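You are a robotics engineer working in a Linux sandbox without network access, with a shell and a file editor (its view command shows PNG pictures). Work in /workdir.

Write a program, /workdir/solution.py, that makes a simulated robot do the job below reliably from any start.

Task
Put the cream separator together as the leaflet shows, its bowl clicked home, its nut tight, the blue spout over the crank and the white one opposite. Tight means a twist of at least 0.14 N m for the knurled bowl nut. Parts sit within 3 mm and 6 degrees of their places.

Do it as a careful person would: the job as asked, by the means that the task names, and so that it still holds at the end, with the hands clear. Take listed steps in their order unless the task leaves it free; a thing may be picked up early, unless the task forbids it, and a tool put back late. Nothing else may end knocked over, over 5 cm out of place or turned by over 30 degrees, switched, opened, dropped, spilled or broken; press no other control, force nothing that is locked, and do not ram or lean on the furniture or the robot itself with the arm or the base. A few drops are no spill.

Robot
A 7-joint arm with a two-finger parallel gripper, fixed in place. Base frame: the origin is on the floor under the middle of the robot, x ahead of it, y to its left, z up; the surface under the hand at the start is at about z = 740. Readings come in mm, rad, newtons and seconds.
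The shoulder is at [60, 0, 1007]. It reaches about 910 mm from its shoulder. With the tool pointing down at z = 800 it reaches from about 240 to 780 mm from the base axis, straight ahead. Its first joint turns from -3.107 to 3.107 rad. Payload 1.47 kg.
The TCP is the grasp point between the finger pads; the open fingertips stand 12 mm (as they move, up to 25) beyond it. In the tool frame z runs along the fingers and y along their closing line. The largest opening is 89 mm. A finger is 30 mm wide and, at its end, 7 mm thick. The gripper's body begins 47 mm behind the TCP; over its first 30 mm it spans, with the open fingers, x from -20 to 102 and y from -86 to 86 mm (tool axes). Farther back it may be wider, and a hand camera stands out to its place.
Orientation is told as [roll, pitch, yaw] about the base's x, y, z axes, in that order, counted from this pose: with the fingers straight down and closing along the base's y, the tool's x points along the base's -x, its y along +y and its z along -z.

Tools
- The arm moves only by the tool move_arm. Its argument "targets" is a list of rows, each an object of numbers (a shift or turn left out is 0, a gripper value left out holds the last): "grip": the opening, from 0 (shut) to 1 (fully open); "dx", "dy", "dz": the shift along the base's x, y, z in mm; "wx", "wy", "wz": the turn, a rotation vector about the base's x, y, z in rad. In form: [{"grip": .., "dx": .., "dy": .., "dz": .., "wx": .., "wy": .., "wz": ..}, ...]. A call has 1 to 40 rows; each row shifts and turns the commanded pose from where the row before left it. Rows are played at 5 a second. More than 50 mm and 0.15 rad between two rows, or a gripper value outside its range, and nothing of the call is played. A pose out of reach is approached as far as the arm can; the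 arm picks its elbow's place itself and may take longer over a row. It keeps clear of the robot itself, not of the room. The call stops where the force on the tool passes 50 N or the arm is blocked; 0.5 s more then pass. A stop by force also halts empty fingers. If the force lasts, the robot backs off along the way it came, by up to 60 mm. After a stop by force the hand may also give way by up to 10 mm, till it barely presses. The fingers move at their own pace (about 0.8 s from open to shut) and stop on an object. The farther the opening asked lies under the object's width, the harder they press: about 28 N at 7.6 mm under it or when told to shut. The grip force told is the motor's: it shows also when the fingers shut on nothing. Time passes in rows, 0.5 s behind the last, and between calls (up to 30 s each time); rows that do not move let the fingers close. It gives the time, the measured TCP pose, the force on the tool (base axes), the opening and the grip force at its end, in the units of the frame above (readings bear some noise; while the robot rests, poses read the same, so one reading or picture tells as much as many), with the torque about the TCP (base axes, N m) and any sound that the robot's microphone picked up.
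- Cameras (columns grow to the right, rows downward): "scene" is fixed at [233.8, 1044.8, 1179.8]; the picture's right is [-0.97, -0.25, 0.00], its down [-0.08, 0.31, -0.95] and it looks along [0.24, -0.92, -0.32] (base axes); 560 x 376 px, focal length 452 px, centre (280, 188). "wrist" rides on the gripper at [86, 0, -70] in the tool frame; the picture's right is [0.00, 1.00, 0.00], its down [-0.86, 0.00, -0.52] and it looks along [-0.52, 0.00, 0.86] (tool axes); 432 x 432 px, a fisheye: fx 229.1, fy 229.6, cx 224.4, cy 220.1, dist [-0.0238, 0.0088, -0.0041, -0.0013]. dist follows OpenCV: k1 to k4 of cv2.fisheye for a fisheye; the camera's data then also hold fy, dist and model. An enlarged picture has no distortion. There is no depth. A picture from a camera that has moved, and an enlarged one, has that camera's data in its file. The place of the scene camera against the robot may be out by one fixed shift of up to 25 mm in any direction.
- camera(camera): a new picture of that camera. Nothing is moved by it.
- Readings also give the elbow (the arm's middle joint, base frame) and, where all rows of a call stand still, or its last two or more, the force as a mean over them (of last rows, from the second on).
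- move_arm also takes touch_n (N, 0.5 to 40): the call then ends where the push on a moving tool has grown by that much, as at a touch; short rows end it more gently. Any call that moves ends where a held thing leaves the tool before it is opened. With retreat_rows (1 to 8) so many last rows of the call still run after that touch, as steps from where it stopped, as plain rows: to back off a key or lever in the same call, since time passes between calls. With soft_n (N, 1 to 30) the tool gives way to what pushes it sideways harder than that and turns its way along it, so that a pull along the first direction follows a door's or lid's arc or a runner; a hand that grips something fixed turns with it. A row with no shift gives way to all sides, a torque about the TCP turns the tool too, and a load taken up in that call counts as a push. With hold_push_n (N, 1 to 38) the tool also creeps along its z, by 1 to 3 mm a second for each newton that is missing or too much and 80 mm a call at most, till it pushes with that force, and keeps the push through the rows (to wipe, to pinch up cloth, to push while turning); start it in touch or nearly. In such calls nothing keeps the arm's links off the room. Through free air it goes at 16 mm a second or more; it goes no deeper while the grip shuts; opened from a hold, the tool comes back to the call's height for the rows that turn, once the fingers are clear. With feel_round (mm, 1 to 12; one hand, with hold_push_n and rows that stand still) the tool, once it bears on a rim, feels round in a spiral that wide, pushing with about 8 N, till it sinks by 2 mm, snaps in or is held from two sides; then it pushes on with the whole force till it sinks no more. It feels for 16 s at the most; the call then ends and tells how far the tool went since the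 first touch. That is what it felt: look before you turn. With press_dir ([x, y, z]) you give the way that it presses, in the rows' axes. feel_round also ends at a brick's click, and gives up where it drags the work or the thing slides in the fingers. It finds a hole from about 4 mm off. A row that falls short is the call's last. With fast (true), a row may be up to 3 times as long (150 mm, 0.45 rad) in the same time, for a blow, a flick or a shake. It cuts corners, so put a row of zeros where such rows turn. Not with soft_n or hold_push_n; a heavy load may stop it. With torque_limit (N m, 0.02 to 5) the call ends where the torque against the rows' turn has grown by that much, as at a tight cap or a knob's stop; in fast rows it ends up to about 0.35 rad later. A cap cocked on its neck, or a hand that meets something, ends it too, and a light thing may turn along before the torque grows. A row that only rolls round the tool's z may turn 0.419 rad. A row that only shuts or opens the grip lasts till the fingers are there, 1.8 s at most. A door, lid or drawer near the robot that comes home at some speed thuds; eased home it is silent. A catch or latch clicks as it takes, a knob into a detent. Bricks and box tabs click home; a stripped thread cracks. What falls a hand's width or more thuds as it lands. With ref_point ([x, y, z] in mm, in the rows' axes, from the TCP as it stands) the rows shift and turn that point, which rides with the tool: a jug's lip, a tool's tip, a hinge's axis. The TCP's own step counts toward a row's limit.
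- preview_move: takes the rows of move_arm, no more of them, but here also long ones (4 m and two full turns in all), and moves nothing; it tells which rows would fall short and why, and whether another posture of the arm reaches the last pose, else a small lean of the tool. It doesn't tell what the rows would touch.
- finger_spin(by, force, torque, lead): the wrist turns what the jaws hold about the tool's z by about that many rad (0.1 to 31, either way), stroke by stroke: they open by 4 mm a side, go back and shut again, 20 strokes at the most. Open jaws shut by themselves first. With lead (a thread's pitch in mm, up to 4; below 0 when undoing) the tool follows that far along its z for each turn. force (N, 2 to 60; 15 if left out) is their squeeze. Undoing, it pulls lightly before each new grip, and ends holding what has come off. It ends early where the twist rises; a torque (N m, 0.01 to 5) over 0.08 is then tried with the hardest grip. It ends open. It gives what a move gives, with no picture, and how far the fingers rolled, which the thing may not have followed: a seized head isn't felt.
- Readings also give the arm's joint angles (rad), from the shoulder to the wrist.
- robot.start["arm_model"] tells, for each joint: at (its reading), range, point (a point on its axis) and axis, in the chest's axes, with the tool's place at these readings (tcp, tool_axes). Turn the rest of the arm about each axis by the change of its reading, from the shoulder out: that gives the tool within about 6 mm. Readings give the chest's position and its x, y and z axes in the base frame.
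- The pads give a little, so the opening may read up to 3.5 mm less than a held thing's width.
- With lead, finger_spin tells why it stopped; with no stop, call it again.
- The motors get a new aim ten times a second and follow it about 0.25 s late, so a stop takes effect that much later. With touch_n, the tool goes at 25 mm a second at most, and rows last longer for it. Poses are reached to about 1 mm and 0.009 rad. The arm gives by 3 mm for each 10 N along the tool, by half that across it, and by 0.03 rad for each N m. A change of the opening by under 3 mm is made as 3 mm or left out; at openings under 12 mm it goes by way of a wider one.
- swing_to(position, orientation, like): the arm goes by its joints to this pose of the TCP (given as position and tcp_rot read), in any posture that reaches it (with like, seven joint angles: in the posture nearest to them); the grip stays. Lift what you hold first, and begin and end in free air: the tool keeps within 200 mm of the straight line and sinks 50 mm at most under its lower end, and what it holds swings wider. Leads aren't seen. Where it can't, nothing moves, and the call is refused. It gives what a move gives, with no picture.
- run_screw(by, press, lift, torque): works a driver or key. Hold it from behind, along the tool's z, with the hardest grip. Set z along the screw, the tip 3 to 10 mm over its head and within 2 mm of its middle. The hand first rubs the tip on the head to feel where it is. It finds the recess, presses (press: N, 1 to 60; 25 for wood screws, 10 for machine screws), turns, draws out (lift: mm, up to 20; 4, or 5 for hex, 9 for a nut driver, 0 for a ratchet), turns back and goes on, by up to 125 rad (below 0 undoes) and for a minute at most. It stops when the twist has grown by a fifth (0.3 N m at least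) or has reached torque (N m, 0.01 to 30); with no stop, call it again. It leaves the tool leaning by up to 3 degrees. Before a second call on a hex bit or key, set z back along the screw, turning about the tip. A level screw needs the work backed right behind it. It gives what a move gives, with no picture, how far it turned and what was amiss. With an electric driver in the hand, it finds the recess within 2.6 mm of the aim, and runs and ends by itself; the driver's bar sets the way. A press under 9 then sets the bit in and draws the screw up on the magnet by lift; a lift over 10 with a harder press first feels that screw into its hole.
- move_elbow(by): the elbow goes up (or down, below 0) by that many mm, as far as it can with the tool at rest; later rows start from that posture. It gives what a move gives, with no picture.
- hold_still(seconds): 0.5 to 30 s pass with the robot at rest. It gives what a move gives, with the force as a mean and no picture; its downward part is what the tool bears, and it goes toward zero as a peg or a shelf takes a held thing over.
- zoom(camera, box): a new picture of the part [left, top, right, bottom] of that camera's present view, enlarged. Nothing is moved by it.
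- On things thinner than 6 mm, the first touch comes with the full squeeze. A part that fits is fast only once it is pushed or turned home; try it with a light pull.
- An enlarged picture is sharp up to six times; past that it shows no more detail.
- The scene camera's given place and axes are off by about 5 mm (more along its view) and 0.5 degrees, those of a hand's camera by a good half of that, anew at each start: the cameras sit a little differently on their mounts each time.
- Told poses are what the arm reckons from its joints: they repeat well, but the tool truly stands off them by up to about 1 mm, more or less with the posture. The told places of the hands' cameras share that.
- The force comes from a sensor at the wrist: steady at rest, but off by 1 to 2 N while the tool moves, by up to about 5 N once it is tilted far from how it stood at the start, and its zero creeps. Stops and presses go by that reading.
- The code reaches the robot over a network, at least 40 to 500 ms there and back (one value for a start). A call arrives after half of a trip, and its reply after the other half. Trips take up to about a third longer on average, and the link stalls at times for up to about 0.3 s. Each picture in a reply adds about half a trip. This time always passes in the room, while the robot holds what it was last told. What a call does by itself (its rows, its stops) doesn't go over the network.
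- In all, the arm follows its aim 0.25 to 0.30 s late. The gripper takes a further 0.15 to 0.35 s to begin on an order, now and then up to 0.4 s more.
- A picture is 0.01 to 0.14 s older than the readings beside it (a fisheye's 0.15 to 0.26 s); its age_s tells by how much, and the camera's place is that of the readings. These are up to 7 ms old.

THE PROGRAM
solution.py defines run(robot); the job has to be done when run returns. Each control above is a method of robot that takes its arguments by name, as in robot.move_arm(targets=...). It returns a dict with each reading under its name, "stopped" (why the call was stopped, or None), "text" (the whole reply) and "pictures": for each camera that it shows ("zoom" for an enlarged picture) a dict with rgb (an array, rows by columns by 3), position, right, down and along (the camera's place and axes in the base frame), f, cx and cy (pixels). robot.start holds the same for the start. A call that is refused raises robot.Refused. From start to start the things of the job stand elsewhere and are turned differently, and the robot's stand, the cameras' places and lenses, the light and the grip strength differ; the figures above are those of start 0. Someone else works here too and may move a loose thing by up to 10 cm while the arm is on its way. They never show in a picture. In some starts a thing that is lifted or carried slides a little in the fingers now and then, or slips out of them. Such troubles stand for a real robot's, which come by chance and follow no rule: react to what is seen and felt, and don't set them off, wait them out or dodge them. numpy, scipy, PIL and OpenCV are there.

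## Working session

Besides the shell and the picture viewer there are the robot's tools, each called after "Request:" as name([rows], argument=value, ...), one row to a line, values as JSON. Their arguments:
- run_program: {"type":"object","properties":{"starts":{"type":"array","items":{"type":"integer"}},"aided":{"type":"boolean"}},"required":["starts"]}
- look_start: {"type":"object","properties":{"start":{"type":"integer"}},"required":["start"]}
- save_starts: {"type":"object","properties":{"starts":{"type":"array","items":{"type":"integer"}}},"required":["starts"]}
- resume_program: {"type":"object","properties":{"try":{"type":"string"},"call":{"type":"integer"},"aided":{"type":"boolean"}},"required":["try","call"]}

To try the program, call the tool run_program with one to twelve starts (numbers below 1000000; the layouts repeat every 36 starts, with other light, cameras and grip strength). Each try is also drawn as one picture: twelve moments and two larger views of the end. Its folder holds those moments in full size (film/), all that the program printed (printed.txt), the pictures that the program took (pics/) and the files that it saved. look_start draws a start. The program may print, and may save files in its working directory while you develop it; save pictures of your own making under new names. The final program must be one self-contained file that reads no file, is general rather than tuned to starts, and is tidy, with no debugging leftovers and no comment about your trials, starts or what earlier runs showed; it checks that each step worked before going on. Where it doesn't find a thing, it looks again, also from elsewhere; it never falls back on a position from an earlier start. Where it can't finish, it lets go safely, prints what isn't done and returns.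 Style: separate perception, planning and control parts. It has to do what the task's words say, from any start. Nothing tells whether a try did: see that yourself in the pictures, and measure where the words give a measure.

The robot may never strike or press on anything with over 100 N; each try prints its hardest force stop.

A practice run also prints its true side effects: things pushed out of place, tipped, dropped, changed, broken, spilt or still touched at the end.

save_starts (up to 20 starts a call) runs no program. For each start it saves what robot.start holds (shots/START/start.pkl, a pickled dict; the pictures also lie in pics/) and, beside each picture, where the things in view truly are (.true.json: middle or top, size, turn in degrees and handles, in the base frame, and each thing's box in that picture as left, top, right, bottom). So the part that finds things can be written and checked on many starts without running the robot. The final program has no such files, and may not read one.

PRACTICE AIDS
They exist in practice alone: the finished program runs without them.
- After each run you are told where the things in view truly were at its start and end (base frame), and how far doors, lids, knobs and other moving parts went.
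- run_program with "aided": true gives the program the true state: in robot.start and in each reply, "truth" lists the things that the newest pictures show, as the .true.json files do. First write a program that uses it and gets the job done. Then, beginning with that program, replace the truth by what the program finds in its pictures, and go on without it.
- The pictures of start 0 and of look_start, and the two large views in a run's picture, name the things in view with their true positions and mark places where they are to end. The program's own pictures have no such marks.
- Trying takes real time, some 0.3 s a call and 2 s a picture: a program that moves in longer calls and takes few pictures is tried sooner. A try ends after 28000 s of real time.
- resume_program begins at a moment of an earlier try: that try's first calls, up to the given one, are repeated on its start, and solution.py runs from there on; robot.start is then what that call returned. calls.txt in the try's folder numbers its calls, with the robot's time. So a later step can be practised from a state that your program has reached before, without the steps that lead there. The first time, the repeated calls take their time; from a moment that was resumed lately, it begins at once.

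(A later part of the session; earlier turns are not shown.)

```bash
cd /workdir; cat dev/src/30_vision.py dev/src/40_survey.py
```

```text
# ======================================================================== perception: pictures and fits

MOUNT = Pose([86.0, 0.0, -70.0], Rotation.from_matrix(
    np.array([[0, 1, 0], [-0.8555, 0, -0.5178], [-0.5178, 0, 0.8555]]).T).as_matrix())


def finger_reach(gap):
    """How far the fingertips stand beyond the TCP; they swing forward as they shut."""
    return math.sqrt(55.0 ** 2 - (gap / 2 - 9.0) ** 2) - 30.0


def sample(image, uv, method=cv2.INTER_LINEAR):
    flat = np.clip(uv.reshape(-1, 2), -9, 9999)
    block = np.zeros((len(flat) // 256 + 1, 256, 2), np.float32)
    block.reshape(-1, 2)[:len(flat)] = flat
    values = cv2.remap(image, block, None, method, borderMode=cv2.BORDER_REPLICATE)
    return values.reshape(-1, *image.shape[2:])[:len(flat)].reshape(uv.shape[:-1] + image.shape[2:])


def ramp(values, low, high):
    return np.clip((values - low) / (high - low), 0, 1)


class Rig:
    """What is known of the wrist camera: the fixed offset of its told poses from the arm's,
    how it really sits on its mount, and how the table's wood looks to it."""

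    def __init__(self):
        self.offset = np.zeros(6)
        self.seat = Pose([0, 0, 0])
        self.woods = []

    def mount_pose(self, told):
        return Pose(told.p - self.offset[:3], turn(-self.offset[3:]) @ told.R)


class Picture:
    """An undistorted picture of the wrist camera (whose x is right, y down and z along)."""

    def __init__(self, data, rig, tool, gap):
        self.rgb, self.rig, self.gap = np.asarray(data["rgb"]), rig, gap
        self.f, self.centre = data["f"], np.array([data["cx"], data["cy"]]) - 0.5
        axes = np.array([data["right"], data["down"], data["along"]], float).T
        self.told = Pose(data["position"], Rotation.from_matrix(axes).as_matrix())
        expected = tool @ MOUNT
        self.offset = np.r_[self.told.p - expected.p, turn_vector(self.told.R @ expected.R.T)]
        self.place()
        self.tone = cv2.GaussianBlur(np.sqrt(self.rgb.astype(np.float32) + 8), (0, 0), 0.9)
        self.cache = {}

    def place(self):
        """Sets the camera's and the tool's pose by the rig's present calibration."""
        mount = self.rig.mount_pose(self.told)
        self.camera, self.tool = mount @ self.rig.seat, mount @ MOUNT.inverse()

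    def project(self, points, camera=None):
        camera = camera or self.camera
        local = (points - camera.p) @ camera.R
        return self.centre + self.f * local[..., :2] / np.maximum(local[..., 2:], 1e-3)

    def normals(self, points, tangents):
        along = unit(self.project(points + 0.1 * tangents) - self.project(points))
        return np.stack([-along[..., 1], along[..., 0]], -1)

    def scale(self, point):
        """Pixels for each mm at this place."""
        return self.f / max((point - self.camera.p) @ self.camera.axis, 1.0)

    def finger_depths(self):
        """For each pixel, how far along the view a finger is met."""
        if "fingers" not in self.cache:
            rows, columns = np.mgrid[:self.rgb.shape[0]:2, :self.rgb.shape[1]:2]
            camera = self.tool.inverse() @ self.camera
            rays = np.dstack([(np.dstack([columns, rows]) - self.centre) / self.f, np.ones(rows.shape)]) @ camera.R.T
            tip, half, depths = finger_reach(self.gap), self.gap / 2, np.full(rows.shape, 1e4, np.float32)
            for side in (-1, 1):
                for outer, end in ((half + 9, tip + 0.5), (half + 24, tip - 30)):
                    a = (np.array([-16, side * (half - 0.3), -60]) - camera.p) / (rays + 1e-9)
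                    b = (np.array([16, side * outer, end]) - camera.p) / (rays + 1e-9)
                    enter = np.minimum(a, b).max(-1)
                    depths = np.where(enter < np.maximum(a, b).min(-1), np.minimum(enter, depths), depths)
            depths = cv2.resize(cv2.erode(depths.astype(np.float32), np.ones((2, 2))), self.rgb.shape[1::-1],
                                interpolation=cv2.INTER_NEAREST)
            self.cache["fingers"] = np.pad(depths[4:-4, 4:-4], 4)
        return self.cache["fingers"]

    def shows(self, points):
        """Which points lie inside the picture and not behind a finger."""
        depth = (points - self.camera.p) @ self.camera.axis
        return (depth > 10) & (depth < sample(self.finger_depths(), self.project(points), cv2.INTER_NEAREST))

    def probe(self, image, points, shifts):
        """An image's values at the points (columns) under each of the shifts (rows), and which are in view."""
        own, moved = np.float32((points - self.camera.p) @ self.camera.R), np.float32(shifts @ self.camera.R)
        x, y, depth = (np.add.outer(moved[:, k], own[:, k]) for k in range(3))
        scale = np.float32(self.f) / np.maximum(depth, np.float32(10))
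        u, v = x * scale + np.float32(self.centre[0]), y * scale + np.float32(self.centre[1])
        seen = (depth > 10) & (depth < cv2.remap(self.finger_depths(), u, v, cv2.INTER_NEAREST))
        return cv2.remap(image, u, v, cv2.INTER_LINEAR), seen

    def grain(self, blur):
        """Where thin edges lie and how they run (as cos and sin of twice their normal's angle)."""
        blur = round(max(blur, 1.0) * 2) / 2
        if "edges" not in self.cache:
            gx, gy = cv2.Sobel(self.tone, -1, 1, 0) / 8, cv2.Sobel(self.tone, -1, 0, 1) / 8
            field = np.dstack([(gx * gx - gy * gy).sum(2), (2 * gx * gy).sum(2)])
            power = np.linalg.norm(field, axis=2) + 1e-9
            ridge = (power / cv2.dilate(power, np.ones((3, 3)))) ** 2
            self.cache["edges"] = field * (ridge / (power + 0.15 ** 2))[..., None]
        if blur not in self.cache:
            self.cache[blur] = cv2.GaussianBlur(self.cache["edges"], (0, 0), blur) * (1.6 * blur)
        return self.cache[blur]

    def tints(self):
        """Each pixel's log ratios red/green and blue/green, and its log brightness."""
        if "tints" not in self.cache:
            light = np.log(cv2.GaussianBlur(self.rgb.astype(np.float32), (0, 0), 1.0) + 6)
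            self.cache["tints"] = np.dstack([light[..., 0] - light[..., 1], light[..., 2] - light[..., 1],
                                             light.max(2)])
        return self.cache["tints"]

    def colour(self, name):
        """How well each pixel goes with a named colour (0 to 1), judged against the table's wood."""
        if name not in self.cache:
            red, blue, light = np.moveaxis(self.tints() - np.median(self.rig.woods, axis=0), 2, 0)
            neutral = ramp(blue - red, 0.08, 0.2) * ramp(blue - red, 1.0, 0.75)
            rules = {
                "steel": lambda: neutral * ramp(light, -1.9, -1.5),
                "white": lambda: neutral * ramp(light, -0.35, -0.1),
                "black": lambda: ramp(light, -0.7, -1.1) * ramp(blue - red, -0.2, 0.0),
                "blue": lambda: ramp(blue - red, 0.7, 1.0),
                "brass": lambda: ramp(blue, -0.35, -0.6) * ramp(red + 0.8 * blue, 0.2, 0.0),
                "orange": lambda: ramp(red, 0.3, 0.5) * ramp(blue, -0.05, -0.2) * ramp(red + 0.8 * blue, -0.1, 0.1),
                "red": lambda: ramp(red, 0.2, 0.4) * ramp(blue, -0.15, 0.05),
                "wood": lambda: ramp(blue - red, 0.2, 0.1) * ramp(np.abs(red + 0.8 * blue), 0.2, 0.1),
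            }
            self.cache[name] = rules[name]().astype(np.float32)
        return self.cache[name]

    def nearest_edges(self, points, tangents, spread):
        """For each model point: the likeliest edge point across it, the normal, and how clear that edge is."""
        uv, normal = self.project(points), self.normals(points, tangents)
        along = normal[:, ::-1] * [1, -1]
        steps = np.arange(-int(2.5 * spread + 3), int(2.5 * spread + 3) + 1)
        line = uv[:, None] + steps[:, None] * normal[:, None]
        tone = sum(sample(self.tone, line + k * along[:, None]) for k in (-2, 0, 2)) / 3
        slope = np.linalg.norm(tone[:, 2:] - tone[:, :-2], axis=2) / 2
        middle = slope[:, 1:-1]
        worth = ((middle >= slope[:, :-2]) & (middle > slope[:, 2:])) * middle / (middle + 0.15)
        worth = worth * np.exp(-0.5 * (steps[2:-2] / spread) ** 2)
        best = worth.argmax(1)
        a, b, c = (slope[np.arange(len(best)), best + k] for k in range(3))
        offset = steps[best + 2] + np.clip(0.5 * (a - c) / np.minimum(a - 2 * b + c, -1e-6), -0.5, 0.5)
        return uv + offset[:, None] * normal, normal, (worth.max(1) > 0) * b ** 2 / (b ** 2 + 0.1 ** 2)


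def edge_model(shape, pose, picture, step):
    """The edges of a part at this pose that its own body does not hide, in the base frame."""
    points, tangents = shape.edges(pose.inverse().apply(picture.camera.p), step)
    return pose.apply(points), tangents @ pose.R.T


def match(shape, pose, shifts, pictures, tolerance):
    """For each shift of the pose: how well the part's edges and its colours agree with the pictures,
    and how many pictures' worth of it is in view."""
    edge, colour, edge_count, colour_count = np.zeros((4, len(shifts)))
    for picture in pictures:
        if not picture.shows(pose.apply([0, 0, shape.height / 2]) + shifts).any() and len(pictures) > 1:
            continue
        points, tangents = edge_model(shape, pose, picture, max(3.0, 2.5 * tolerance))
        if len(points) < 10:
            continue
        nx, ny = np.float32(picture.normals(points, tangents).T)
        grain, seen = picture.probe(picture.grain(tolerance * picture.scale(pose.p)), points, shifts)
        agreement = np.clip(grain[..., 0] * (nx * nx - ny * ny) + grain[..., 1] * 2 * nx * ny, -1, 1)
        edge += (agreement * seen).mean(1)
        edge_count += seen.mean(1)
        patches = shape.patches(pose.inverse().apply(picture.camera.p))
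        for name, spots in patches.items():
            likeness, seen = picture.probe(picture.colour(name), pose.apply(spots), shifts)
            colour += (likeness * seen).mean(1) / len(patches)
            colour_count += seen.mean(1) / len(patches)
    colour = np.where(colour_count > 0.05, colour / np.maximum(colour_count, 0.05), 0.5)
    return edge / np.maximum(edge_count, 0.8), colour, edge_count


def square(reach, step):
    """Horizontal shifts on a grid."""
    line = np.arange(-reach, reach + step / 2, step)
    return np.stack(np.meshgrid(line, line, [0.0]), -1).reshape(-1, 3)


def best_shift(shape, pose, shifts, pictures, tolerance):
    """The best of the shifted poses, and its score."""
    edge, colour, _ = match(shape, pose, shifts, pictures, tolerance)
    score = edge * (0.25 + 0.75 * colour)
    return pose.shifted(shifts[score.argmax()]), float(score.max())


def solve_edges(residuals, weights, x, slack, scale):
    """One robust step for parameters x that are expected within their slack of zero."""
    free = np.flatnonzero(slack)
    r = residuals(x)
    jacobian = np.array([(residuals(x + np.eye(len(x))[k] * slack[k] * 1e-3) - r) * 1e3 for k in free]).T
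    step = np.zeros(len(free))
    for _ in range(6):
        w = weights / (1 + ((r + jacobian @ step) / scale) ** 2) / (2 * scale) ** 2
        step = -np.linalg.solve(jacobian.T @ (jacobian * w[:, None]) + np.eye(len(free)),
                                jacobian.T @ (w * r) + x[free] / slack[free])
    x = x.copy()
    x[free] += step * slack[free]
    return x


def observe(shape, pose, picture, spread):
    """Model points (in the part's frame) with the picture's edges that are nearest to them."""
    points, tangents = edge_model(shape, pose, picture, 1.5)
    seen = picture.shows(points)
    points, tangents = points[seen], tangents[seen]
    return (pose.inverse().apply(points),) + picture.nearest_edges(points, tangents, spread)


def fit(shape, pose, pictures, slack, reach=1.5):
    """Refines a pose on the pictures' edges. Slack holds how far it may be off (three shifts, three turns);
    reach is how far edges are looked for. Gives the pose and the share of the edges that were found."""
    slack, pivot = np.array(slack, float), pose.apply([0, 0, shape.height / 2])

    def moved(x):
        rotation = turn(x[3:])
        return Pose(pivot + x[:3] + rotation @ (pose.p - pivot), rotation @ pose.R)

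    def residuals(x):
        at = moved(x)
        return np.concatenate([((picture.project(at.apply(local)) - found) * normal).sum(1)
                               for picture, (local, found, normal, _) in zip(pictures, seen)])

    x = np.zeros(6)
    widest = max(reach * np.median([picture.scale(pivot) for picture in pictures]), 2.0)
    for spread in np.geomspace(widest, 1.5, 5):
        seen = [observe(shape, moved(x), picture, spread) for picture in pictures]
        weights = np.concatenate([entry[3] for entry in seen])
        if len(weights) < 20:
            return pose, 0.0
        x = solve_edges(residuals, weights, x, slack, 0.5 * spread)
    return moved(x), float(np.mean(weights * np.exp(-0.5 * (residuals(x) / 1.3) ** 2)))


def calibrate(rig, shape, pose, pictures):
    """Finds how the camera sits on its mount from pictures of one upright thing, taken from several sides.
    Gives that thing's pose and the share of its edges that were found."""
    rig.offset = np.mean([picture.offset for picture in pictures], axis=0)
    mounts = [rig.mount_pose(picture.told) for picture in pictures]
    slack = np.r_[20, 20, 0, 3, 3, 3, [0.005] * 3, [0.12] * (3 * len(pictures))]

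    def cameras(x):
        seat = Pose(x[3:6], turn(x[6:9]))
        return [(mount @ seat).shifted(x[9 + 3 * k:12 + 3 * k]) for k, mount in enumerate(mounts)]

    def residuals(x):
        return np.concatenate([((picture.project(pose.apply(local) + x[:3], camera) - found) * normal).sum(1)
                               for picture, camera, (local, found, normal, _) in zip(pictures, cameras(x), seen)])

    x = np.zeros(len(slack))
    seen = []
    for picture in pictures:
        picture.place()
        alone, _ = best_shift(shape, pose, square(12, 1.0), [picture], 0.7)
        alone, _ = fit(shape, alone, [picture], [5, 5, 5, 0, 0, 0])
        seen.append(observe(shape, alone, picture, 1.5))
    for spread in (12, 4, 2, 1.5, 1.5):
        weights = np.concatenate([entry[3] for entry in seen])
        x = solve_edges(residuals, weights, x, slack, 0.5 * spread)
        if spread < 4:
            for picture, camera in zip(pictures, cameras(x)):
                picture.camera = camera
            seen = [observe(shape, pose.shifted(x[:3]), picture, spread) for picture in pictures]
    weights = np.concatenate([entry[3] for entry in seen])
    rig.seat = Pose(x[3:6], turn(x[6:9]))
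    return pose.shifted(x[:3]), float(np.mean(weights * np.exp(-0.5 * (residuals(x) / 1.3) ** 2)))



# ======================================================================== perception: finding things on the table

Thing = namedtuple("Thing", "kind pose score")

LEAST_SCORE = 0.13
LEANS = [turn(angle * level(k * math.pi / 5)) for angle in (0.22, 0.38) for k in range(10)]


def work_area(step):
    """Places on the table that the arm can serve."""
    x, y = np.meshgrid(np.arange(220, 960, step), np.arange(-720, 760, step))
    return np.c_[x.ravel(), y.ravel(), np.full(x.size, TABLE_Z)]


def learn_wood(picture):
    """Notes the commonest tint over the work area, which is the bare table's."""
    places = work_area(6.0)
    places = places[picture.shows(places) & (places[:, 0] > 340) & (np.abs(places[:, 1]) < 560)]
    tints = sample(picture.tints(), picture.project(places))
    warm = tints[(tints[:, 0] - tints[:, 1] > 0.15) & (tints[:, 2] > 4.2)]
    if len(warm) > 300:
        picture.rig.woods.append(np.median(warm, axis=0))


class Ground:
    """A map of the table's top: where bare wood shows, and how far each place is from what stands
    round the parts (the walls, the leaflet, a jug). As an obstacle, all that counts as high."""

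    STEP = 4.0
    CORNER = np.array([0.0, -1000.0])

    def __init__(self, pictures):
        x, y = np.meshgrid(*(self.CORNER[k] + self.STEP * np.arange(n) for k, n in enumerate((290, 500))))
        self.places = np.dstack([x, y, np.full(x.shape, TABLE_Z)])
        wood = np.max([picture.shows(self.places) * sample(picture.colour("wood"), picture.project(self.places))
                       for picture in pictures], axis=0)
        self.bare = cv2.medianBlur(np.uint8(wood > 0.5), 5)
        self.room = None

    def at(self, field, points):
        return sample(field, (points[..., :2] - self.CORNER) / self.STEP)

    def wood_round(self, thing):
        """The share of bare wood on a circle round a thing."""
        circle = (SHAPES[thing.kind].radius + 16) * np.array([level(a) for a in np.arange(24) * math.pi / 12])
        return float(self.at(np.float32(self.bare), middle_of(thing) + circle).mean())

    def fence_off(self, things):
        """Takes as taboo whatever is neither bare wood, nor one of the things, nor the robot's own side."""
        free = (self.bare > 0) | ((self.places[..., 0] < 400) & (np.abs(self.places[..., 1]) < 520))
        for thing in things:
            reach = SHAPES[thing.kind].radius + (40 if thing.kind == "body" else 15)
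            free |= np.linalg.norm((self.places - middle_of(thing))[..., :2], axis=2) < reach
        taboo = cv2.morphologyEx(np.uint8(~free), cv2.MORPH_OPEN, cv2.getStructuringElement(cv2.MORPH_ELLIPSE, (9, 9)))
        self.room = self.STEP * (cv2.distanceTransform(1 - taboo, cv2.DIST_L2, 5)
                                 - 0.3 * cv2.distanceTransform(taboo, cv2.DIST_L2, 5))

    def distance(self, points):
        return self.at(self.room, points)


def rack_under(things):
    """The board that the discs and the plug wait on, as an obstacle."""
    pegs = np.float32([thing.pose.p[:2] for thing in things if thing.kind in ("disc", "top disc", "plug")])
    (x, y), (length, width), degrees = cv2.minAreaRect(pegs)
    return Block(length + 82, width + 82, 12), Pose([x, y, TABLE_Z], turn(UP * math.radians(degrees)))


def resting(shape, R, floor, place):
    """The pose of a part that is turned by R and rests at the floor's height, its middle over this place."""
    middle = R @ [0, 0, shape.height / 2]
    return Pose([place[0] - middle[0], place[1] - middle[1], floor + shape.lowest(R)], R)


def middle_of(thing):
    return thing.pose.apply([0, 0, SHAPES[thing.kind].height / 2])


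def search(kind, R, floor, pictures, places, step, count):
    """Tries a part, turned by R and resting at the floor's height, at the places; gives the best few."""
    shape, found, peaks = SHAPES[kind], [], []
    cells = np.floor(places[:, :2] / 70).astype(int) @ [1000, 1]
    for cell in np.unique(cells):
        members = places[cells == cell]
        middle = members.mean(0)
        found.append(best_shift(shape, resting(shape, R, floor, middle), members - middle, pictures, 0.6 * step))
    for pose, score in sorted(found, key=lambda entry: -entry[1]):
        if score > 0.04 and len(peaks) < count and all(apart(pose.p, other.pose.p) > 15 for other in peaks):
            peaks.append(Thing(kind, *best_shift(shape, pose, square(step + 1, 1.0), pictures, 1.0)))
    return peaks


def best_lean(thing, pictures):
    """The same part propped up on something low at one side, where that fits the pictures better."""
    shape = SHAPES[thing.kind]
    tries = [best_shift(shape, resting(shape, R, TABLE_Z, middle_of(thing)), square(12, 2.0), pictures, 1.2)
             for R in LEANS]
    pose, _ = max(tries, key=lambda entry: entry[1])
    pose, _ = fit(shape, pose, pictures, [3, 3, 1, 0.1, 0.1, 0])
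    pose, score = best_shift(shape, pose, square(1, 1.0), pictures, 1.0)
    return Thing(thing.kind, pose, score) if score > 1.1 * thing.score and pose.tilt > 0.08 else thing


def with_turn(thing, pictures):
    """The same thing with its crank or tube turned as the pictures show."""
    marks = MARKED.get(thing.kind)
    if marks is None:
        return thing
    scores, turns = [], np.linspace(-math.pi, math.pi, 180, endpoint=False)
    for angle in turns:
        pose = Pose(thing.pose.p, turn_onto(UP, thing.pose.axis) @ turn(UP * angle))
        edge, colour, _ = np.mean([match(shape, pose @ at, np.zeros((1, 3)), pictures, 1.5)
                                   for shape, at in marks.attachments], axis=0)
        scores.append(edge + 0.5 * colour)
    pose = Pose(thing.pose.p, turn_onto(UP, thing.pose.axis) @ turn(UP * turns[np.argmax(scores)]))
    return thing._replace(pose=fit(marks, pose, pictures, [0.3, 0.3, 0, 0, 0, 0.05])[0])


def overlap(a, b):
    return apart(middle_of(a), middle_of(b)) < max(SHAPES[a.kind].radius, SHAPES[b.kind].radius)


def choose(candidates, wanted, known):
    """The best candidates that overlap neither each other nor known things, as many of a kind as are wanted."""
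    chosen = []
    for thing in sorted(candidates, key=lambda thing: -thing.score):
        room = wanted[thing.kind] - sum(other.kind == thing.kind for other in chosen)
        if room > 0 and thing.score > LEAST_SCORE and not any(overlap(thing, other) for other in chosen + known):
            chosen.append(thing)
    return chosen


def survey(pictures, ground, wanted, known=()):
    """Finds the wanted things (a count for each kind) in the pictures, beside those that are known."""
    places, known, candidates = work_area(5.0), list(known), []
    places = places[np.any([picture.shows(places) for picture in pictures], axis=0)]
    for kind in wanted:
        floor = TABLE_Z + REST_HEIGHT.get(kind, 0)
        candidates += search(kind, np.eye(3), floor, pictures, places, 5.0, 24 if kind == "carrier" else 14)
    candidates = [thing._replace(score=thing.score * min(1, 0.3 + 2 * ground.wood_round(thing)))
                  for thing in candidates]
    others = choose([thing for thing in candidates if thing.kind != "carrier"], wanted, known)
    free = [thing for thing in candidates
            if thing.kind == "carrier" and not any(overlap(thing, other) for other in others + known)]
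    candidates += [best_lean(thing, pictures) for thing in sorted(free, key=lambda thing: -thing.score)[:4]]
    return [with_turn(thing, pictures) for thing in choose(candidates, wanted, known)]


def is_gone(thing, pictures):
    """Whether the pictures show a thing's place without it."""
    edge, _, count = match(SHAPES[thing.kind], thing.pose, square(3, 1.0), pictures, 1.0)
    return count.max() > 0.7 and edge.max() < 0.5 * min(thing.score, 0.4)
```

```bash
cd /workdir; cat dev/src/45_closeup.py dev/src/50_planning.py
```

```text
# ======================================================================== perception: close looks

def is_clear(thing):
    """Whether enough of a thing's edges were found to trust its pose; the nut's knurl blurs its own."""
    return thing.score > (0.36 if thing.kind == "nut" else 0.55)


def refined(thing, pictures, shift, tilt, reach=1.5):
    """A thing fitted to the pictures, within a slack of so many mm (for each axis) and rad."""
    slack = [*shift, tilt, tilt, 0.06 * (thing.kind in MARKED)]
    return Thing(thing.kind, *fit(model_of(thing.kind), thing.pose, pictures, slack, reach))


def polished(thing, pictures, shift, tilt):
    """Rims that lie side by side can trap a fit, so it is begun anew from all round while that makes it clearer."""
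    for _ in range(4):
        middle = Pose(middle_of(thing))
        sight = unit(middle.p - pictures[0].camera.p)
        steps = [1.5 * axis for axis in np.eye(3)] + [1.5 * sight, 3.5 * sight]
        moves = [Pose(sign * step * np.sign(shift)) for step in steps for sign in (-1, 1)]
        moves += [middle.turned(R) @ middle.inverse() for R in tilts([tilt], 4 if tilt else 0)]
        other = max((refined(thing._replace(pose=move @ thing.pose), pictures, shift, tilt) for move in moves),
                    key=lambda other: other.score)
        thing, gain = max(thing, other, key=lambda other: other.score), other.score - thing.score
        if gain < 0.01:
            break
    return thing


def best_of(kind, poses, shifts, pictures, tolerance, shift, tilt):
    """Tries the poses under all the shifts and gives the clearest fit that the likeliest few lead to."""
    tries = sorted((best_shift(model_of(kind), pose, shifts, pictures, tolerance) for pose in poses),
                   key=lambda entry: -entry[1])
    fits = [refined(Thing(kind, pose, score), pictures, shift, tilt) for pose, score in tries[:4] if score > 0.1]
    if not fits:
        return Thing(kind, poses[0], 0.0)
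    return polished(max(fits, key=lambda thing: thing.score), pictures, shift, tilt)


def tilts(angles, count):
    return [turn(angle * level(2 * math.pi * k / count)) for angle in angles for k in range(count)]


def locate(thing, pictures):
    """A thing at rest, as it is seen near the pose where it is believed to be."""
    shape, propped = SHAPES[thing.kind], thing.pose.tilt > 0.005
    found = best_of(thing.kind, [thing.pose], square(10, 1.0), pictures, 0.7, [2, 2, 2 * propped], 0.05 * propped)
    if found.score < 0.7 and thing.kind != "nut":
        floor = thing.pose.p[2] - shape.lowest(thing.pose.R)
        upright = turn_onto(thing.pose.axis, UP) @ thing.pose.R
        poses = [resting(shape, R @ upright, floor, middle_of(thing)) for R in tilts((0.1, 0.22, 0.36), 10)]
        other = best_of(thing.kind, poses, square(12, 1.5), pictures, 1.0, [2, 2, 2], 0.06)
        found = other if other.score > found.score + 0.1 else found
    return found


def locate_tipped_ring(ring, pictures):
    """The ring once it has been pushed off its stand at one side."""
    poses = [resting(SHAPES["ring"], R, TABLE_Z, ring.pose.p) for R in tilts((0.2, 0.3, 0.4), 12)]
    poses += [Pose(ring.pose.p + UP * 1.5, R) for R in tilts((0.07,), 8)] + [ring.pose]
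    poses += [resting(SHAPES["ring"], np.eye(3), TABLE_Z, ring.pose.p)]
    return best_of("ring", poses, square(24, 1.5), pictures, 1.0, [2, 2, 2], 0.06)


def rib_bearing(ring, picture):
    """The bearing of a rib of the ring's stand: the ribs' wood is redder than the table's."""
    angles = np.radians(np.arange(0, 360, 2.0))
    redness = picture.tints()[..., 0] - picture.tints()[..., 1]
    eye, votes = picture.camera.p - ring.pose.p, np.zeros(len(angles))
    for radius, height in ((28, 0), (29.3, 0), (35, -3), (35, -6), (35, -9)):
        spots = np.c_[radius * np.cos(angles), radius * np.sin(angles), np.full(len(angles), height)]
        sight = spots[:, None] + np.arange(1, 30, 0.5)[:, None] * unit(eye - spots)[:, None]
        seen = RING_ON_STAND.distance(sight.reshape(-1, 3)).reshape(len(spots), -1).min(1) > 0.4
        seen &= picture.shows(ring.pose.p + spots)
        values = sample(redness, picture.project(ring.pose.p + spots))
        sides = np.maximum(np.roll(values, 6), np.roll(values, -6))
        votes += np.clip(values - sides, -0.05, 0.15) * (seen & np.roll(seen, 6) & np.roll(seen, -6))
    votes = sum(np.roll(votes.reshape(4, -1).sum(0), k) for k in range(-2, 3))
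    return float(angles[votes.argmax()])


def locate_held(held, picture):
    """A part's pose in the tool's frame. It is looked for where it was, then wherever it may have slid."""
    found = refined(held._replace(pose=picture.tool @ held.pose), [picture], [0.7, 0.7, 0.7], 0.012, 0.5)
    if found.score < held.score - 0.04:
        pads = Pose([0, 0, finger_reach(picture.gap) - 5])
        swings = [[0, angle, 0] for angle in (0, 0.06, -0.06, 0.13, -0.13, 0.22, -0.22, 0.35, -0.35)]
        swings += [[angle, 0, 0] for angle in (0.04, -0.04, 0.1, -0.1, 0.17, -0.17, 0.26, -0.26)]
        spins = (0, 0.1, -0.1) if held.kind in MARKED else (0,)
        poses = [picture.tool @ pads.turned(turn(swing)) @ pads.inverse() @ held.pose @ Pose([0, 0, 0], turn(UP * spin))
                 for swing in swings for spin in spins]
        slides = lattice(np.arange(-12, 13), [-1.5, 0, 1.5], np.arange(-10, 17)) @ picture.tool.R.T
        for other in (polished(found, [picture], [2, 2, 2], 0.04),
                      best_of(held.kind, poses, slides, [picture], 0.7, [2, 2, 2], 0.04)):
            found = other if other.score > found.score + 0.015 else found
    return found._replace(pose=picture.tool.inverse() @ found.pose)


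def locate_on_machine(kind, seat, pictures):
    """A part on the machine's axis: on its seat, or else caught higher up or askew."""
    found = best_of(kind, [seat], lattice([-1, 0, 1], [-1, 0, 1], np.arange(-1, 2.1, 0.5)), pictures, 0.5,
                    [1, 1, 1.5], 0.03)
    if found.score < 0.65 or not is_home(found, seat):
        spins = (0, 0.12, -0.12) if kind in MARKED else (0,)
        poses = [seat.turned(R @ turn(UP * spin)) for R in [np.eye(3)] + tilts((0.1, 0.22), 8) for spin in spins]
        shifts = lattice(np.arange(-6, 7, 1.5), np.arange(-6, 7, 1.5), np.arange(-1, 16, 1.5))
        higher = best_of(kind, [seat], lattice([-1, 0, 1], [-1, 0, 1], np.arange(2, 70)), pictures, 0.7, [2, 2, 2], 0.05)
        for other in (higher, best_of(kind, poses, shifts, pictures, 1.0, [2, 2, 2], 0.06)):
            found = other if other.score > found.score + 0.08 else found
    return found


def is_home(thing, seat):
    """Whether a part sits well within the 3 mm and 6 degrees that the job allows."""
    offset = seat.inverse() @ thing.pose
    turned = abs(bearing(offset.R[:, 0])) if thing.kind in MARKED else 0.0
    play = 1.4 if thing.kind == "disc" else 2.0
    return abs(offset.p[2]) < play and math.hypot(*offset.p[:2]) < 2.4 and offset.tilt < 0.06 and turned < 0.06


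def lies_between(thing, low, high):
    """Whether a part is home on a seat that may be anywhere between these two."""
    return is_home(thing, Pose([*low.p[:2], np.clip(thing.pose.p[2], low.p[2], high.p[2])], low.R))


class Scene:
    """What is known of the table: the machine, the parts on it, those that lie about, and what is in the way."""

    def __init__(self, body, pictures):
        self.body, self.machine, self.ground = body, body.pose, Ground(pictures)
        self.loose, self.mounted, self.rack, self.stand = [], [], None, None
        self.update(pictures)
        self.ground.fence_off(self.loose + [body])

    def update(self, pictures):
        """Drops the parts that new pictures show to be gone, and looks in them for all that are missing."""
        self.loose = [thing for thing in self.loose if not is_gone(thing, pictures)]
        self.loose += survey(pictures, self.ground, self.missing(), self.loose + [self.body])
        self.note_holders()

    def note_holders(self):
        """Places the rack and the ring's stand by the parts that wait on them."""
        waiting = [thing for thing in self.loose
                   if abs(thing.pose.p[2] - TABLE_Z - REST_HEIGHT.get(thing.kind, math.inf)) < 1]
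        pegs = [thing for thing in waiting if thing.kind != "ring"]
        if len(pegs) > 6:
            self.rack = rack_under(pegs)
        for thing in waiting:
            if thing.kind == "ring":
                self.stand = STAND, Pose([*thing.pose.p[:2], TABLE_Z])

    def missing(self):
        return Counter(ORDER) - Counter(thing.kind for thing in self.loose + self.mounted)

    def next_of(self, kind):
        """The loose part of this kind that lies nearest to the machine, or None."""
        return min((thing for thing in self.loose if thing.kind == kind),
                   key=lambda thing: apart(thing.pose.p, self.machine.p), default=None)

    def forget(self, thing):
        self.loose = [other for other in self.loose if other is not thing]

    def seat(self, kind):
        """Where the next part of this kind belongs."""
        height = SEATS[kind].home + DISC_PITCH * sum(thing.kind == kind for thing in self.mounted)
        return self.machine @ Pose(UP * height, turn(UP * SEATS[kind].turn))

    def top(self):
        """The height of the highest thing on the table, which is the machine with what is on it."""
        return max(thing.pose.p[2] + SHAPES[thing.kind].height for thing in self.loose + self.mounted + [self.body])

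    def obstacles(self, but=None):
        """All that the hand keeps clear of, but for a thing that it is after (and a ring's stand)."""
        things = [thing for thing in self.loose + self.mounted + [self.body] if thing is not but]
        holders = [self.rack] + ([] if but and but.kind == "ring" else [self.stand])
        return ([(OUTLINES.get(thing.kind, SHAPES[thing.kind]), thing.pose) for thing in things]
                + [holder for holder in holders if holder] + [(self.ground, Pose([0, 0, 0]))])


# ======================================================================== planning

class ArmModel:
    """The arm's joints, to tell what it reaches and in which posture (with the elbow up)."""

    MOVED = [0, 1, 3, 4, 5, 6]

    def __init__(self, start):
        model, chest = start["arm_model"], np.array(start["chest position"])
        self.zero, self.limits = np.array(model["at"]), np.array(model["range"])
        self.points, self.axes = np.array(model["point"]) + chest, unit(np.array(model["axis"]))
        self.tool = Pose(np.array(model["tcp"]) + chest, np.array(model["tool_axes"]).T)
        self.shoulder = self.points[1]

    def outward(self, place):
        """The bearing of a place from the shoulder."""
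        return bearing(place - self.shoulder)

    def forward(self, joints):
        """The tool's pose at these joint angles, and each joint's point and axis."""
        moved, points, axes = Pose([0, 0, 0]), [], []
        for point, axis, rotation in zip(self.points, self.axes, turn(self.axes * (joints - self.zero)[:, None])):
            points.append(moved.apply(point))
            axes.append(moved.R @ axis)
            moved = moved @ Pose(point - rotation @ point, rotation)
        return moved @ self.tool, np.array(points), np.array(axes)

    def solve(self, pose):
        """The joint angles that give this pose with room to spare, or None."""
        outward = self.outward(pose.p)
        joints = np.array([outward, 0.3, 0, 1.6, 0, 1.3, wrap(outward - bearing(pose.R[:, 0]))])
        for _ in range(30):
            tool, points, axes = self.forward(joints)
            error = np.r_[pose.p - tool.p, 300 * turn_vector(pose.R @ tool.R.T)]
            if np.linalg.norm(error) < 0.5:
                inside = np.all(joints > self.limits[:, 0] + 0.1) and np.all(joints < self.limits[:, 1] - 0.1)
                return joints if inside and joints[3] > 0.6 else None
            jacobian = np.c_[np.cross(axes, tool.p - points), 300 * axes].T[:, self.MOVED]
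            step = np.linalg.solve(jacobian.T @ jacobian + 100 * np.eye(6), jacobian.T @ error)
            joints[self.MOVED] += step * min(1, 0.5 / np.abs(step).max())
        return None

    def reaches(self, *poses):
        return all(self.solve(pose) is not None for pose in poses)


def hand_points(gap):
    """Points over the hand at this opening, in the tool's frame."""
    tip, half = finger_reach(gap), gap / 2
    finger = np.vstack([lattice([-15, -5, 5, 15], [0, 7], [0, -14, -28, -41]), lattice([-7, 7], [14], [-12, -26, -41]),
                        lattice([-14, 0, 14], [20], [-48]), lattice([-7, 7], [32], [-58]),
                        lattice([-7, 7], [46], [-68, -85])]) + [0, half, tip]
    return np.vstack([finger, finger * [1, -1, 1],
                      lattice(np.linspace(-25, 25, 5), np.linspace(-52, 52, 9), [-46]),
                      lattice([-32, 0, 32], [-52, -26, 0, 26, 52], [-75, -110, -155]),
                      lattice([-60, -45], [-18, 0, 18], [-75, -118]),
                      lattice([75, 92, 108], [-16, 0, 16], [-62, -100]), lattice([55], [0], [-105]),
                      lattice([-45, 0, 45], [-45, 0, 45], [-200, -280])])


def clearance(points, obstacles):
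    return min((float(solid.distance(pose.inverse().apply(points)).min()) for solid, pose in obstacles), default=math.inf)


# How each part is taken: the height of the fingertips over its foot, its width there, how much wider the
# fingers come down, and for a part that is pinched by its wall that wall's radius and the fingers' slope.
Grip = namedtuple("Grip", "tips width spare wall slope", defaults=(0.0, 0.0))
GRIPS = {
    "base": Grip(20, 17.8, 22),
    "ring": Grip(-3.5, 8.5, 9, 28.2, 0.45),
    "carrier": Grip(18, 24.6, 16),
    "disc": Grip(-4, 54, 12),
    "top disc": Grip(13.5, 31, 14),
    "hood": Grip(12, 67.8, 16),
    "nut": Grip(3.5, 31.4, 14),
    "white spout": Grip(38.5, 6, 7, 54.5),
    "blue spout": Grip(21, 6, 7, 54.5),
    "chamber": Grip(28, 6, 9, 40.5),
    "float": Grip(10, 13, 16),
    "tank": Grip(58, 6, 11, 73, 0.14),
    "plug": Grip(84, 21.6, 18),
}
RING_SPAN = Grip(-3, 70, 14)
TIPS = (0, 0.15, 0.3, 0.45, 0.6, 0.75, -0.15, -0.3)
HOVER = 55.0


class Grasp(namedtuple("Grasp", "grip heading tip side")):
    """A way to take a thing: with the camera toward the heading, the fingers tipped that way by an angle,
    and (for a wall) the thing's middle to one side of them."""

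    @property
    def opening(self):
        return self.grip.width + self.grip.spare

    def pose(self, thing):
        """The tool's pose. Tipped fingers bear on a thing near their lower corners, but on a wall in their middle."""
        grip, out = self.grip, level(self.heading + self.side * math.pi / 2)
        R = lean(bearing(-out), grip.slope) @ lean(self.heading, self.tip) @ tool_axes(self.heading)
        aside = 0 if grip.wall else 6
        contact = grip.wall * out + UP * (grip.tips + (15 - aside) * math.sin(abs(self.tip)) * (grip.tips > 0))
        end = contact + aside * np.sign(self.tip) * R[:, 0]
        return Pose(thing.pose.p, turn_onto(UP, thing.pose.axis)) @ Pose(end - R[:, 2] * finger_reach(grip.width), R)

    def hover(self, thing, room=HOVER):
        """Where the tool waits with so much room under the fingers."""
        pose = self.pose(thing)
        return pose.shifted(way_out(pose, thing.pose) * (SHAPES[thing.kind].height - self.grip.tips + room))


def way_out(tool, part):
    """The direction in which open fingers come off a part: up its axis, as far as their pads allow."""
    closing = tool.R[:, 1]
    return unit(part.axis - (part.axis @ closing) * closing)


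def grasps_round(grip, outward, tips=TIPS):
    return [Grasp(grip, heading, tip, side) for heading in outward + np.linspace(-2.75, 2.75, 23)
            for tip in tips for side in ((1, -1) if grip.wall else (0,))]


def plan_grasp(model, thing, grasps, obstacles, usable=lambda held: True):
    """The grasp with most room for the hand and least tipping, among those that the arm reaches and that
    usable (given the part in the tool's frame) accepts; or None."""
    outward, hand = model.outward(thing.pose.p), hand_points(grasps[0].opening)
    near = [(solid, pose) for solid, pose in obstacles if solid.distance(pose.inverse().apply([thing.pose.p]))[0] < 260]
    near += [(shape, thing.pose @ at) for shape, at in model_of(thing.kind).attachments]
    options = []
    for grasp in grasps:
        pose = grasp.pose(thing)
        points = np.vstack([pose.apply(hand) + way_out(pose, thing.pose) * rise for rise in (0, 25, 55)])
        room = min(clearance(points, near), 40)
        worth = (min(room, 8) + 0.25 * min(room, 30) - 12 * abs(grasp.tip) - 3 * (grasp.tip != 0)
                 - abs(wrap(grasp.heading - outward)))
        if points[:, 2].min() > TABLE_Z and room > -1:
            options.append((worth, grasp))
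    for _, grasp in sorted(options, key=lambda entry: -entry[0]):
        pose = grasp.pose(thing)
        if model.reaches(pose, grasp.hover(thing)) and usable(thing._replace(pose=pose.inverse() @ thing.pose)):
            return grasp
    return None


def upright_in_hand(model, held, place):
    """The pose of a held part that stands upright at a place, turned as suits the arm."""
    R = tool_axes(model.outward(place)) @ held.pose.R
    return Pose(place, turn_onto(R[:, 2], UP) @ R)


def mounted_pose(model, held, seat):
    return seat if held.kind in MARKED else upright_in_hand(model, held, seat.p)


def can_mount(model, held, seat):
    """Whether the arm can bring a part that is held this way to its seat, with a tube in the camera's view."""
    tool = mounted_pose(model, held, seat) @ held.pose.inverse()
    return (held.kind not in MARKED or held.pose.R[0, 0] > 0.3) and model.reaches(tool, tool.shifted(UP * 130))


def plan_climb(model, pose, load, height, radius, obstacles):
    """How the tool gets its load (points in its frame) over a height and within a radius of the shoulder:
    straight up as far as it reaches, then inward. Gives the room on that way and its two poses."""
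    rise = max(0.0, height - pose.apply(load)[:, 2].min())
    ups = (pose.shifted(UP * rise * share) for share in np.linspace(1, 0, 9))
    knee = next((up for up in ups if model.reaches(up)), pose)
    outward, inward = model.outward(pose.p), max(0.0, apart(pose.p, model.shoulder) - radius)
    best = (-math.inf, knee, None)
    for aside in (0, 60, -60, 120, -120):
        top = pose.shifted(UP * rise - inward * level(outward) + aside * level(outward + math.pi / 2))
        if model.reaches(top):
            way = [knee.apply(load) + share * (top.p - knee.p) for share in np.linspace(0.2, 1, 7)]
            best = max(best, (clearance(np.vstack(way), obstacles), knee, top), key=lambda entry: min(entry[0], 15))
        if best[0] > 15:
            break
    return best


def plan_route(model, start, goal, load, height, obstacles):
    """Four poses: two that lead up from the start, and two that lead down to the goal. Between the middle ones
    the arm swings with its load over the given height."""
    best = (-math.inf, None)
    for radius in (620, 540, 460, 400):
        up, down = (plan_climb(model, pose, load, height, radius, obstacles) for pose in (start, goal))
        if up[2] and down[2]:
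            first, last = model.solve(up[2]), model.solve(down[2])
            path = [model.forward(first + share * (last - first))[0] for share in np.linspace(0, 1, 25)]
            room = min(clearance(np.vstack([pose.apply(load) for pose in path]), obstacles), up[0], down[0])
            best = max(best, (room, [up[1], up[2], down[2], down[1]]), key=lambda entry: entry[0])
            if room > 15:
                break
    return best[1]


# Views over the table, as (bearing from the shoulder, distance, height, outward lean).
OVERVIEW = ([(a, 430, 1070, 0.3) for a in (0.95, 0.48, 0, -0.45, -0.9)]
            + [(-0.78, 590, 1060, 0.62)] + [(a, 630, 1060, 0.54) for a in (-0.5, -0.17, 0.17, 0.55, 0.95)])
SECOND_OVERVIEW = ([(a, 560, 1040, 0.45) for a in (0.95, 0.7, 0.38, 0.05, -0.3, -0.65)]
                   + [(a, 410, 1030, 0.15) for a in (-0.95, -0.65, -0.25, 0.2, 0.65, 1.05)])


def views_of(model, place):
    """Two views of the table round a place."""
    outward, distance = model.outward(place), apart(place, model.shoulder)
    tip = float(np.interp(distance, [380, 520, 750], [0.05, 0.3, 0.54]))
    return [(outward + side, float(np.clip(distance - 100, 410, 630)), 1060, tip) for side in (-0.1, 0.1)]


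def view_pose(model, view, least_height=0.0):
    angle, distance, height, tip = view
    place = model.shoulder * [1, 1, 0] + distance * level(angle) + max(height, least_height) * UP
    return Pose(place, lean(angle, tip) @ tool_axes(angle))


def plan_free_spot(model, ground, radius, obstacles, toward):
    """A place on the bare table, in easy reach, with much room for a part and the hand."""
    places = ground.places[::3, ::3].reshape(-1, 3)
    wood = ground.at(ground.STEP * cv2.distanceTransform(ground.bare, cv2.DIST_L2, 5), places)
    reach = np.linalg.norm((places - model.shoulder)[:, :2], axis=1)
    places = places[(wood > radius + 15) & (reach < 660) & (places[:, 0] > 410) & (np.abs(places[:, 1]) < 520)]
    room = np.min([solid.distance(pose.inverse().apply(places + UP * rise))
                   for solid, pose in obstacles for rise in (10, 90)], axis=0)
    worth = np.minimum(room - radius, 70) - 0.03 * np.linalg.norm(places - toward, axis=1)
    return places[worth.argmax()] if len(places) else None
```

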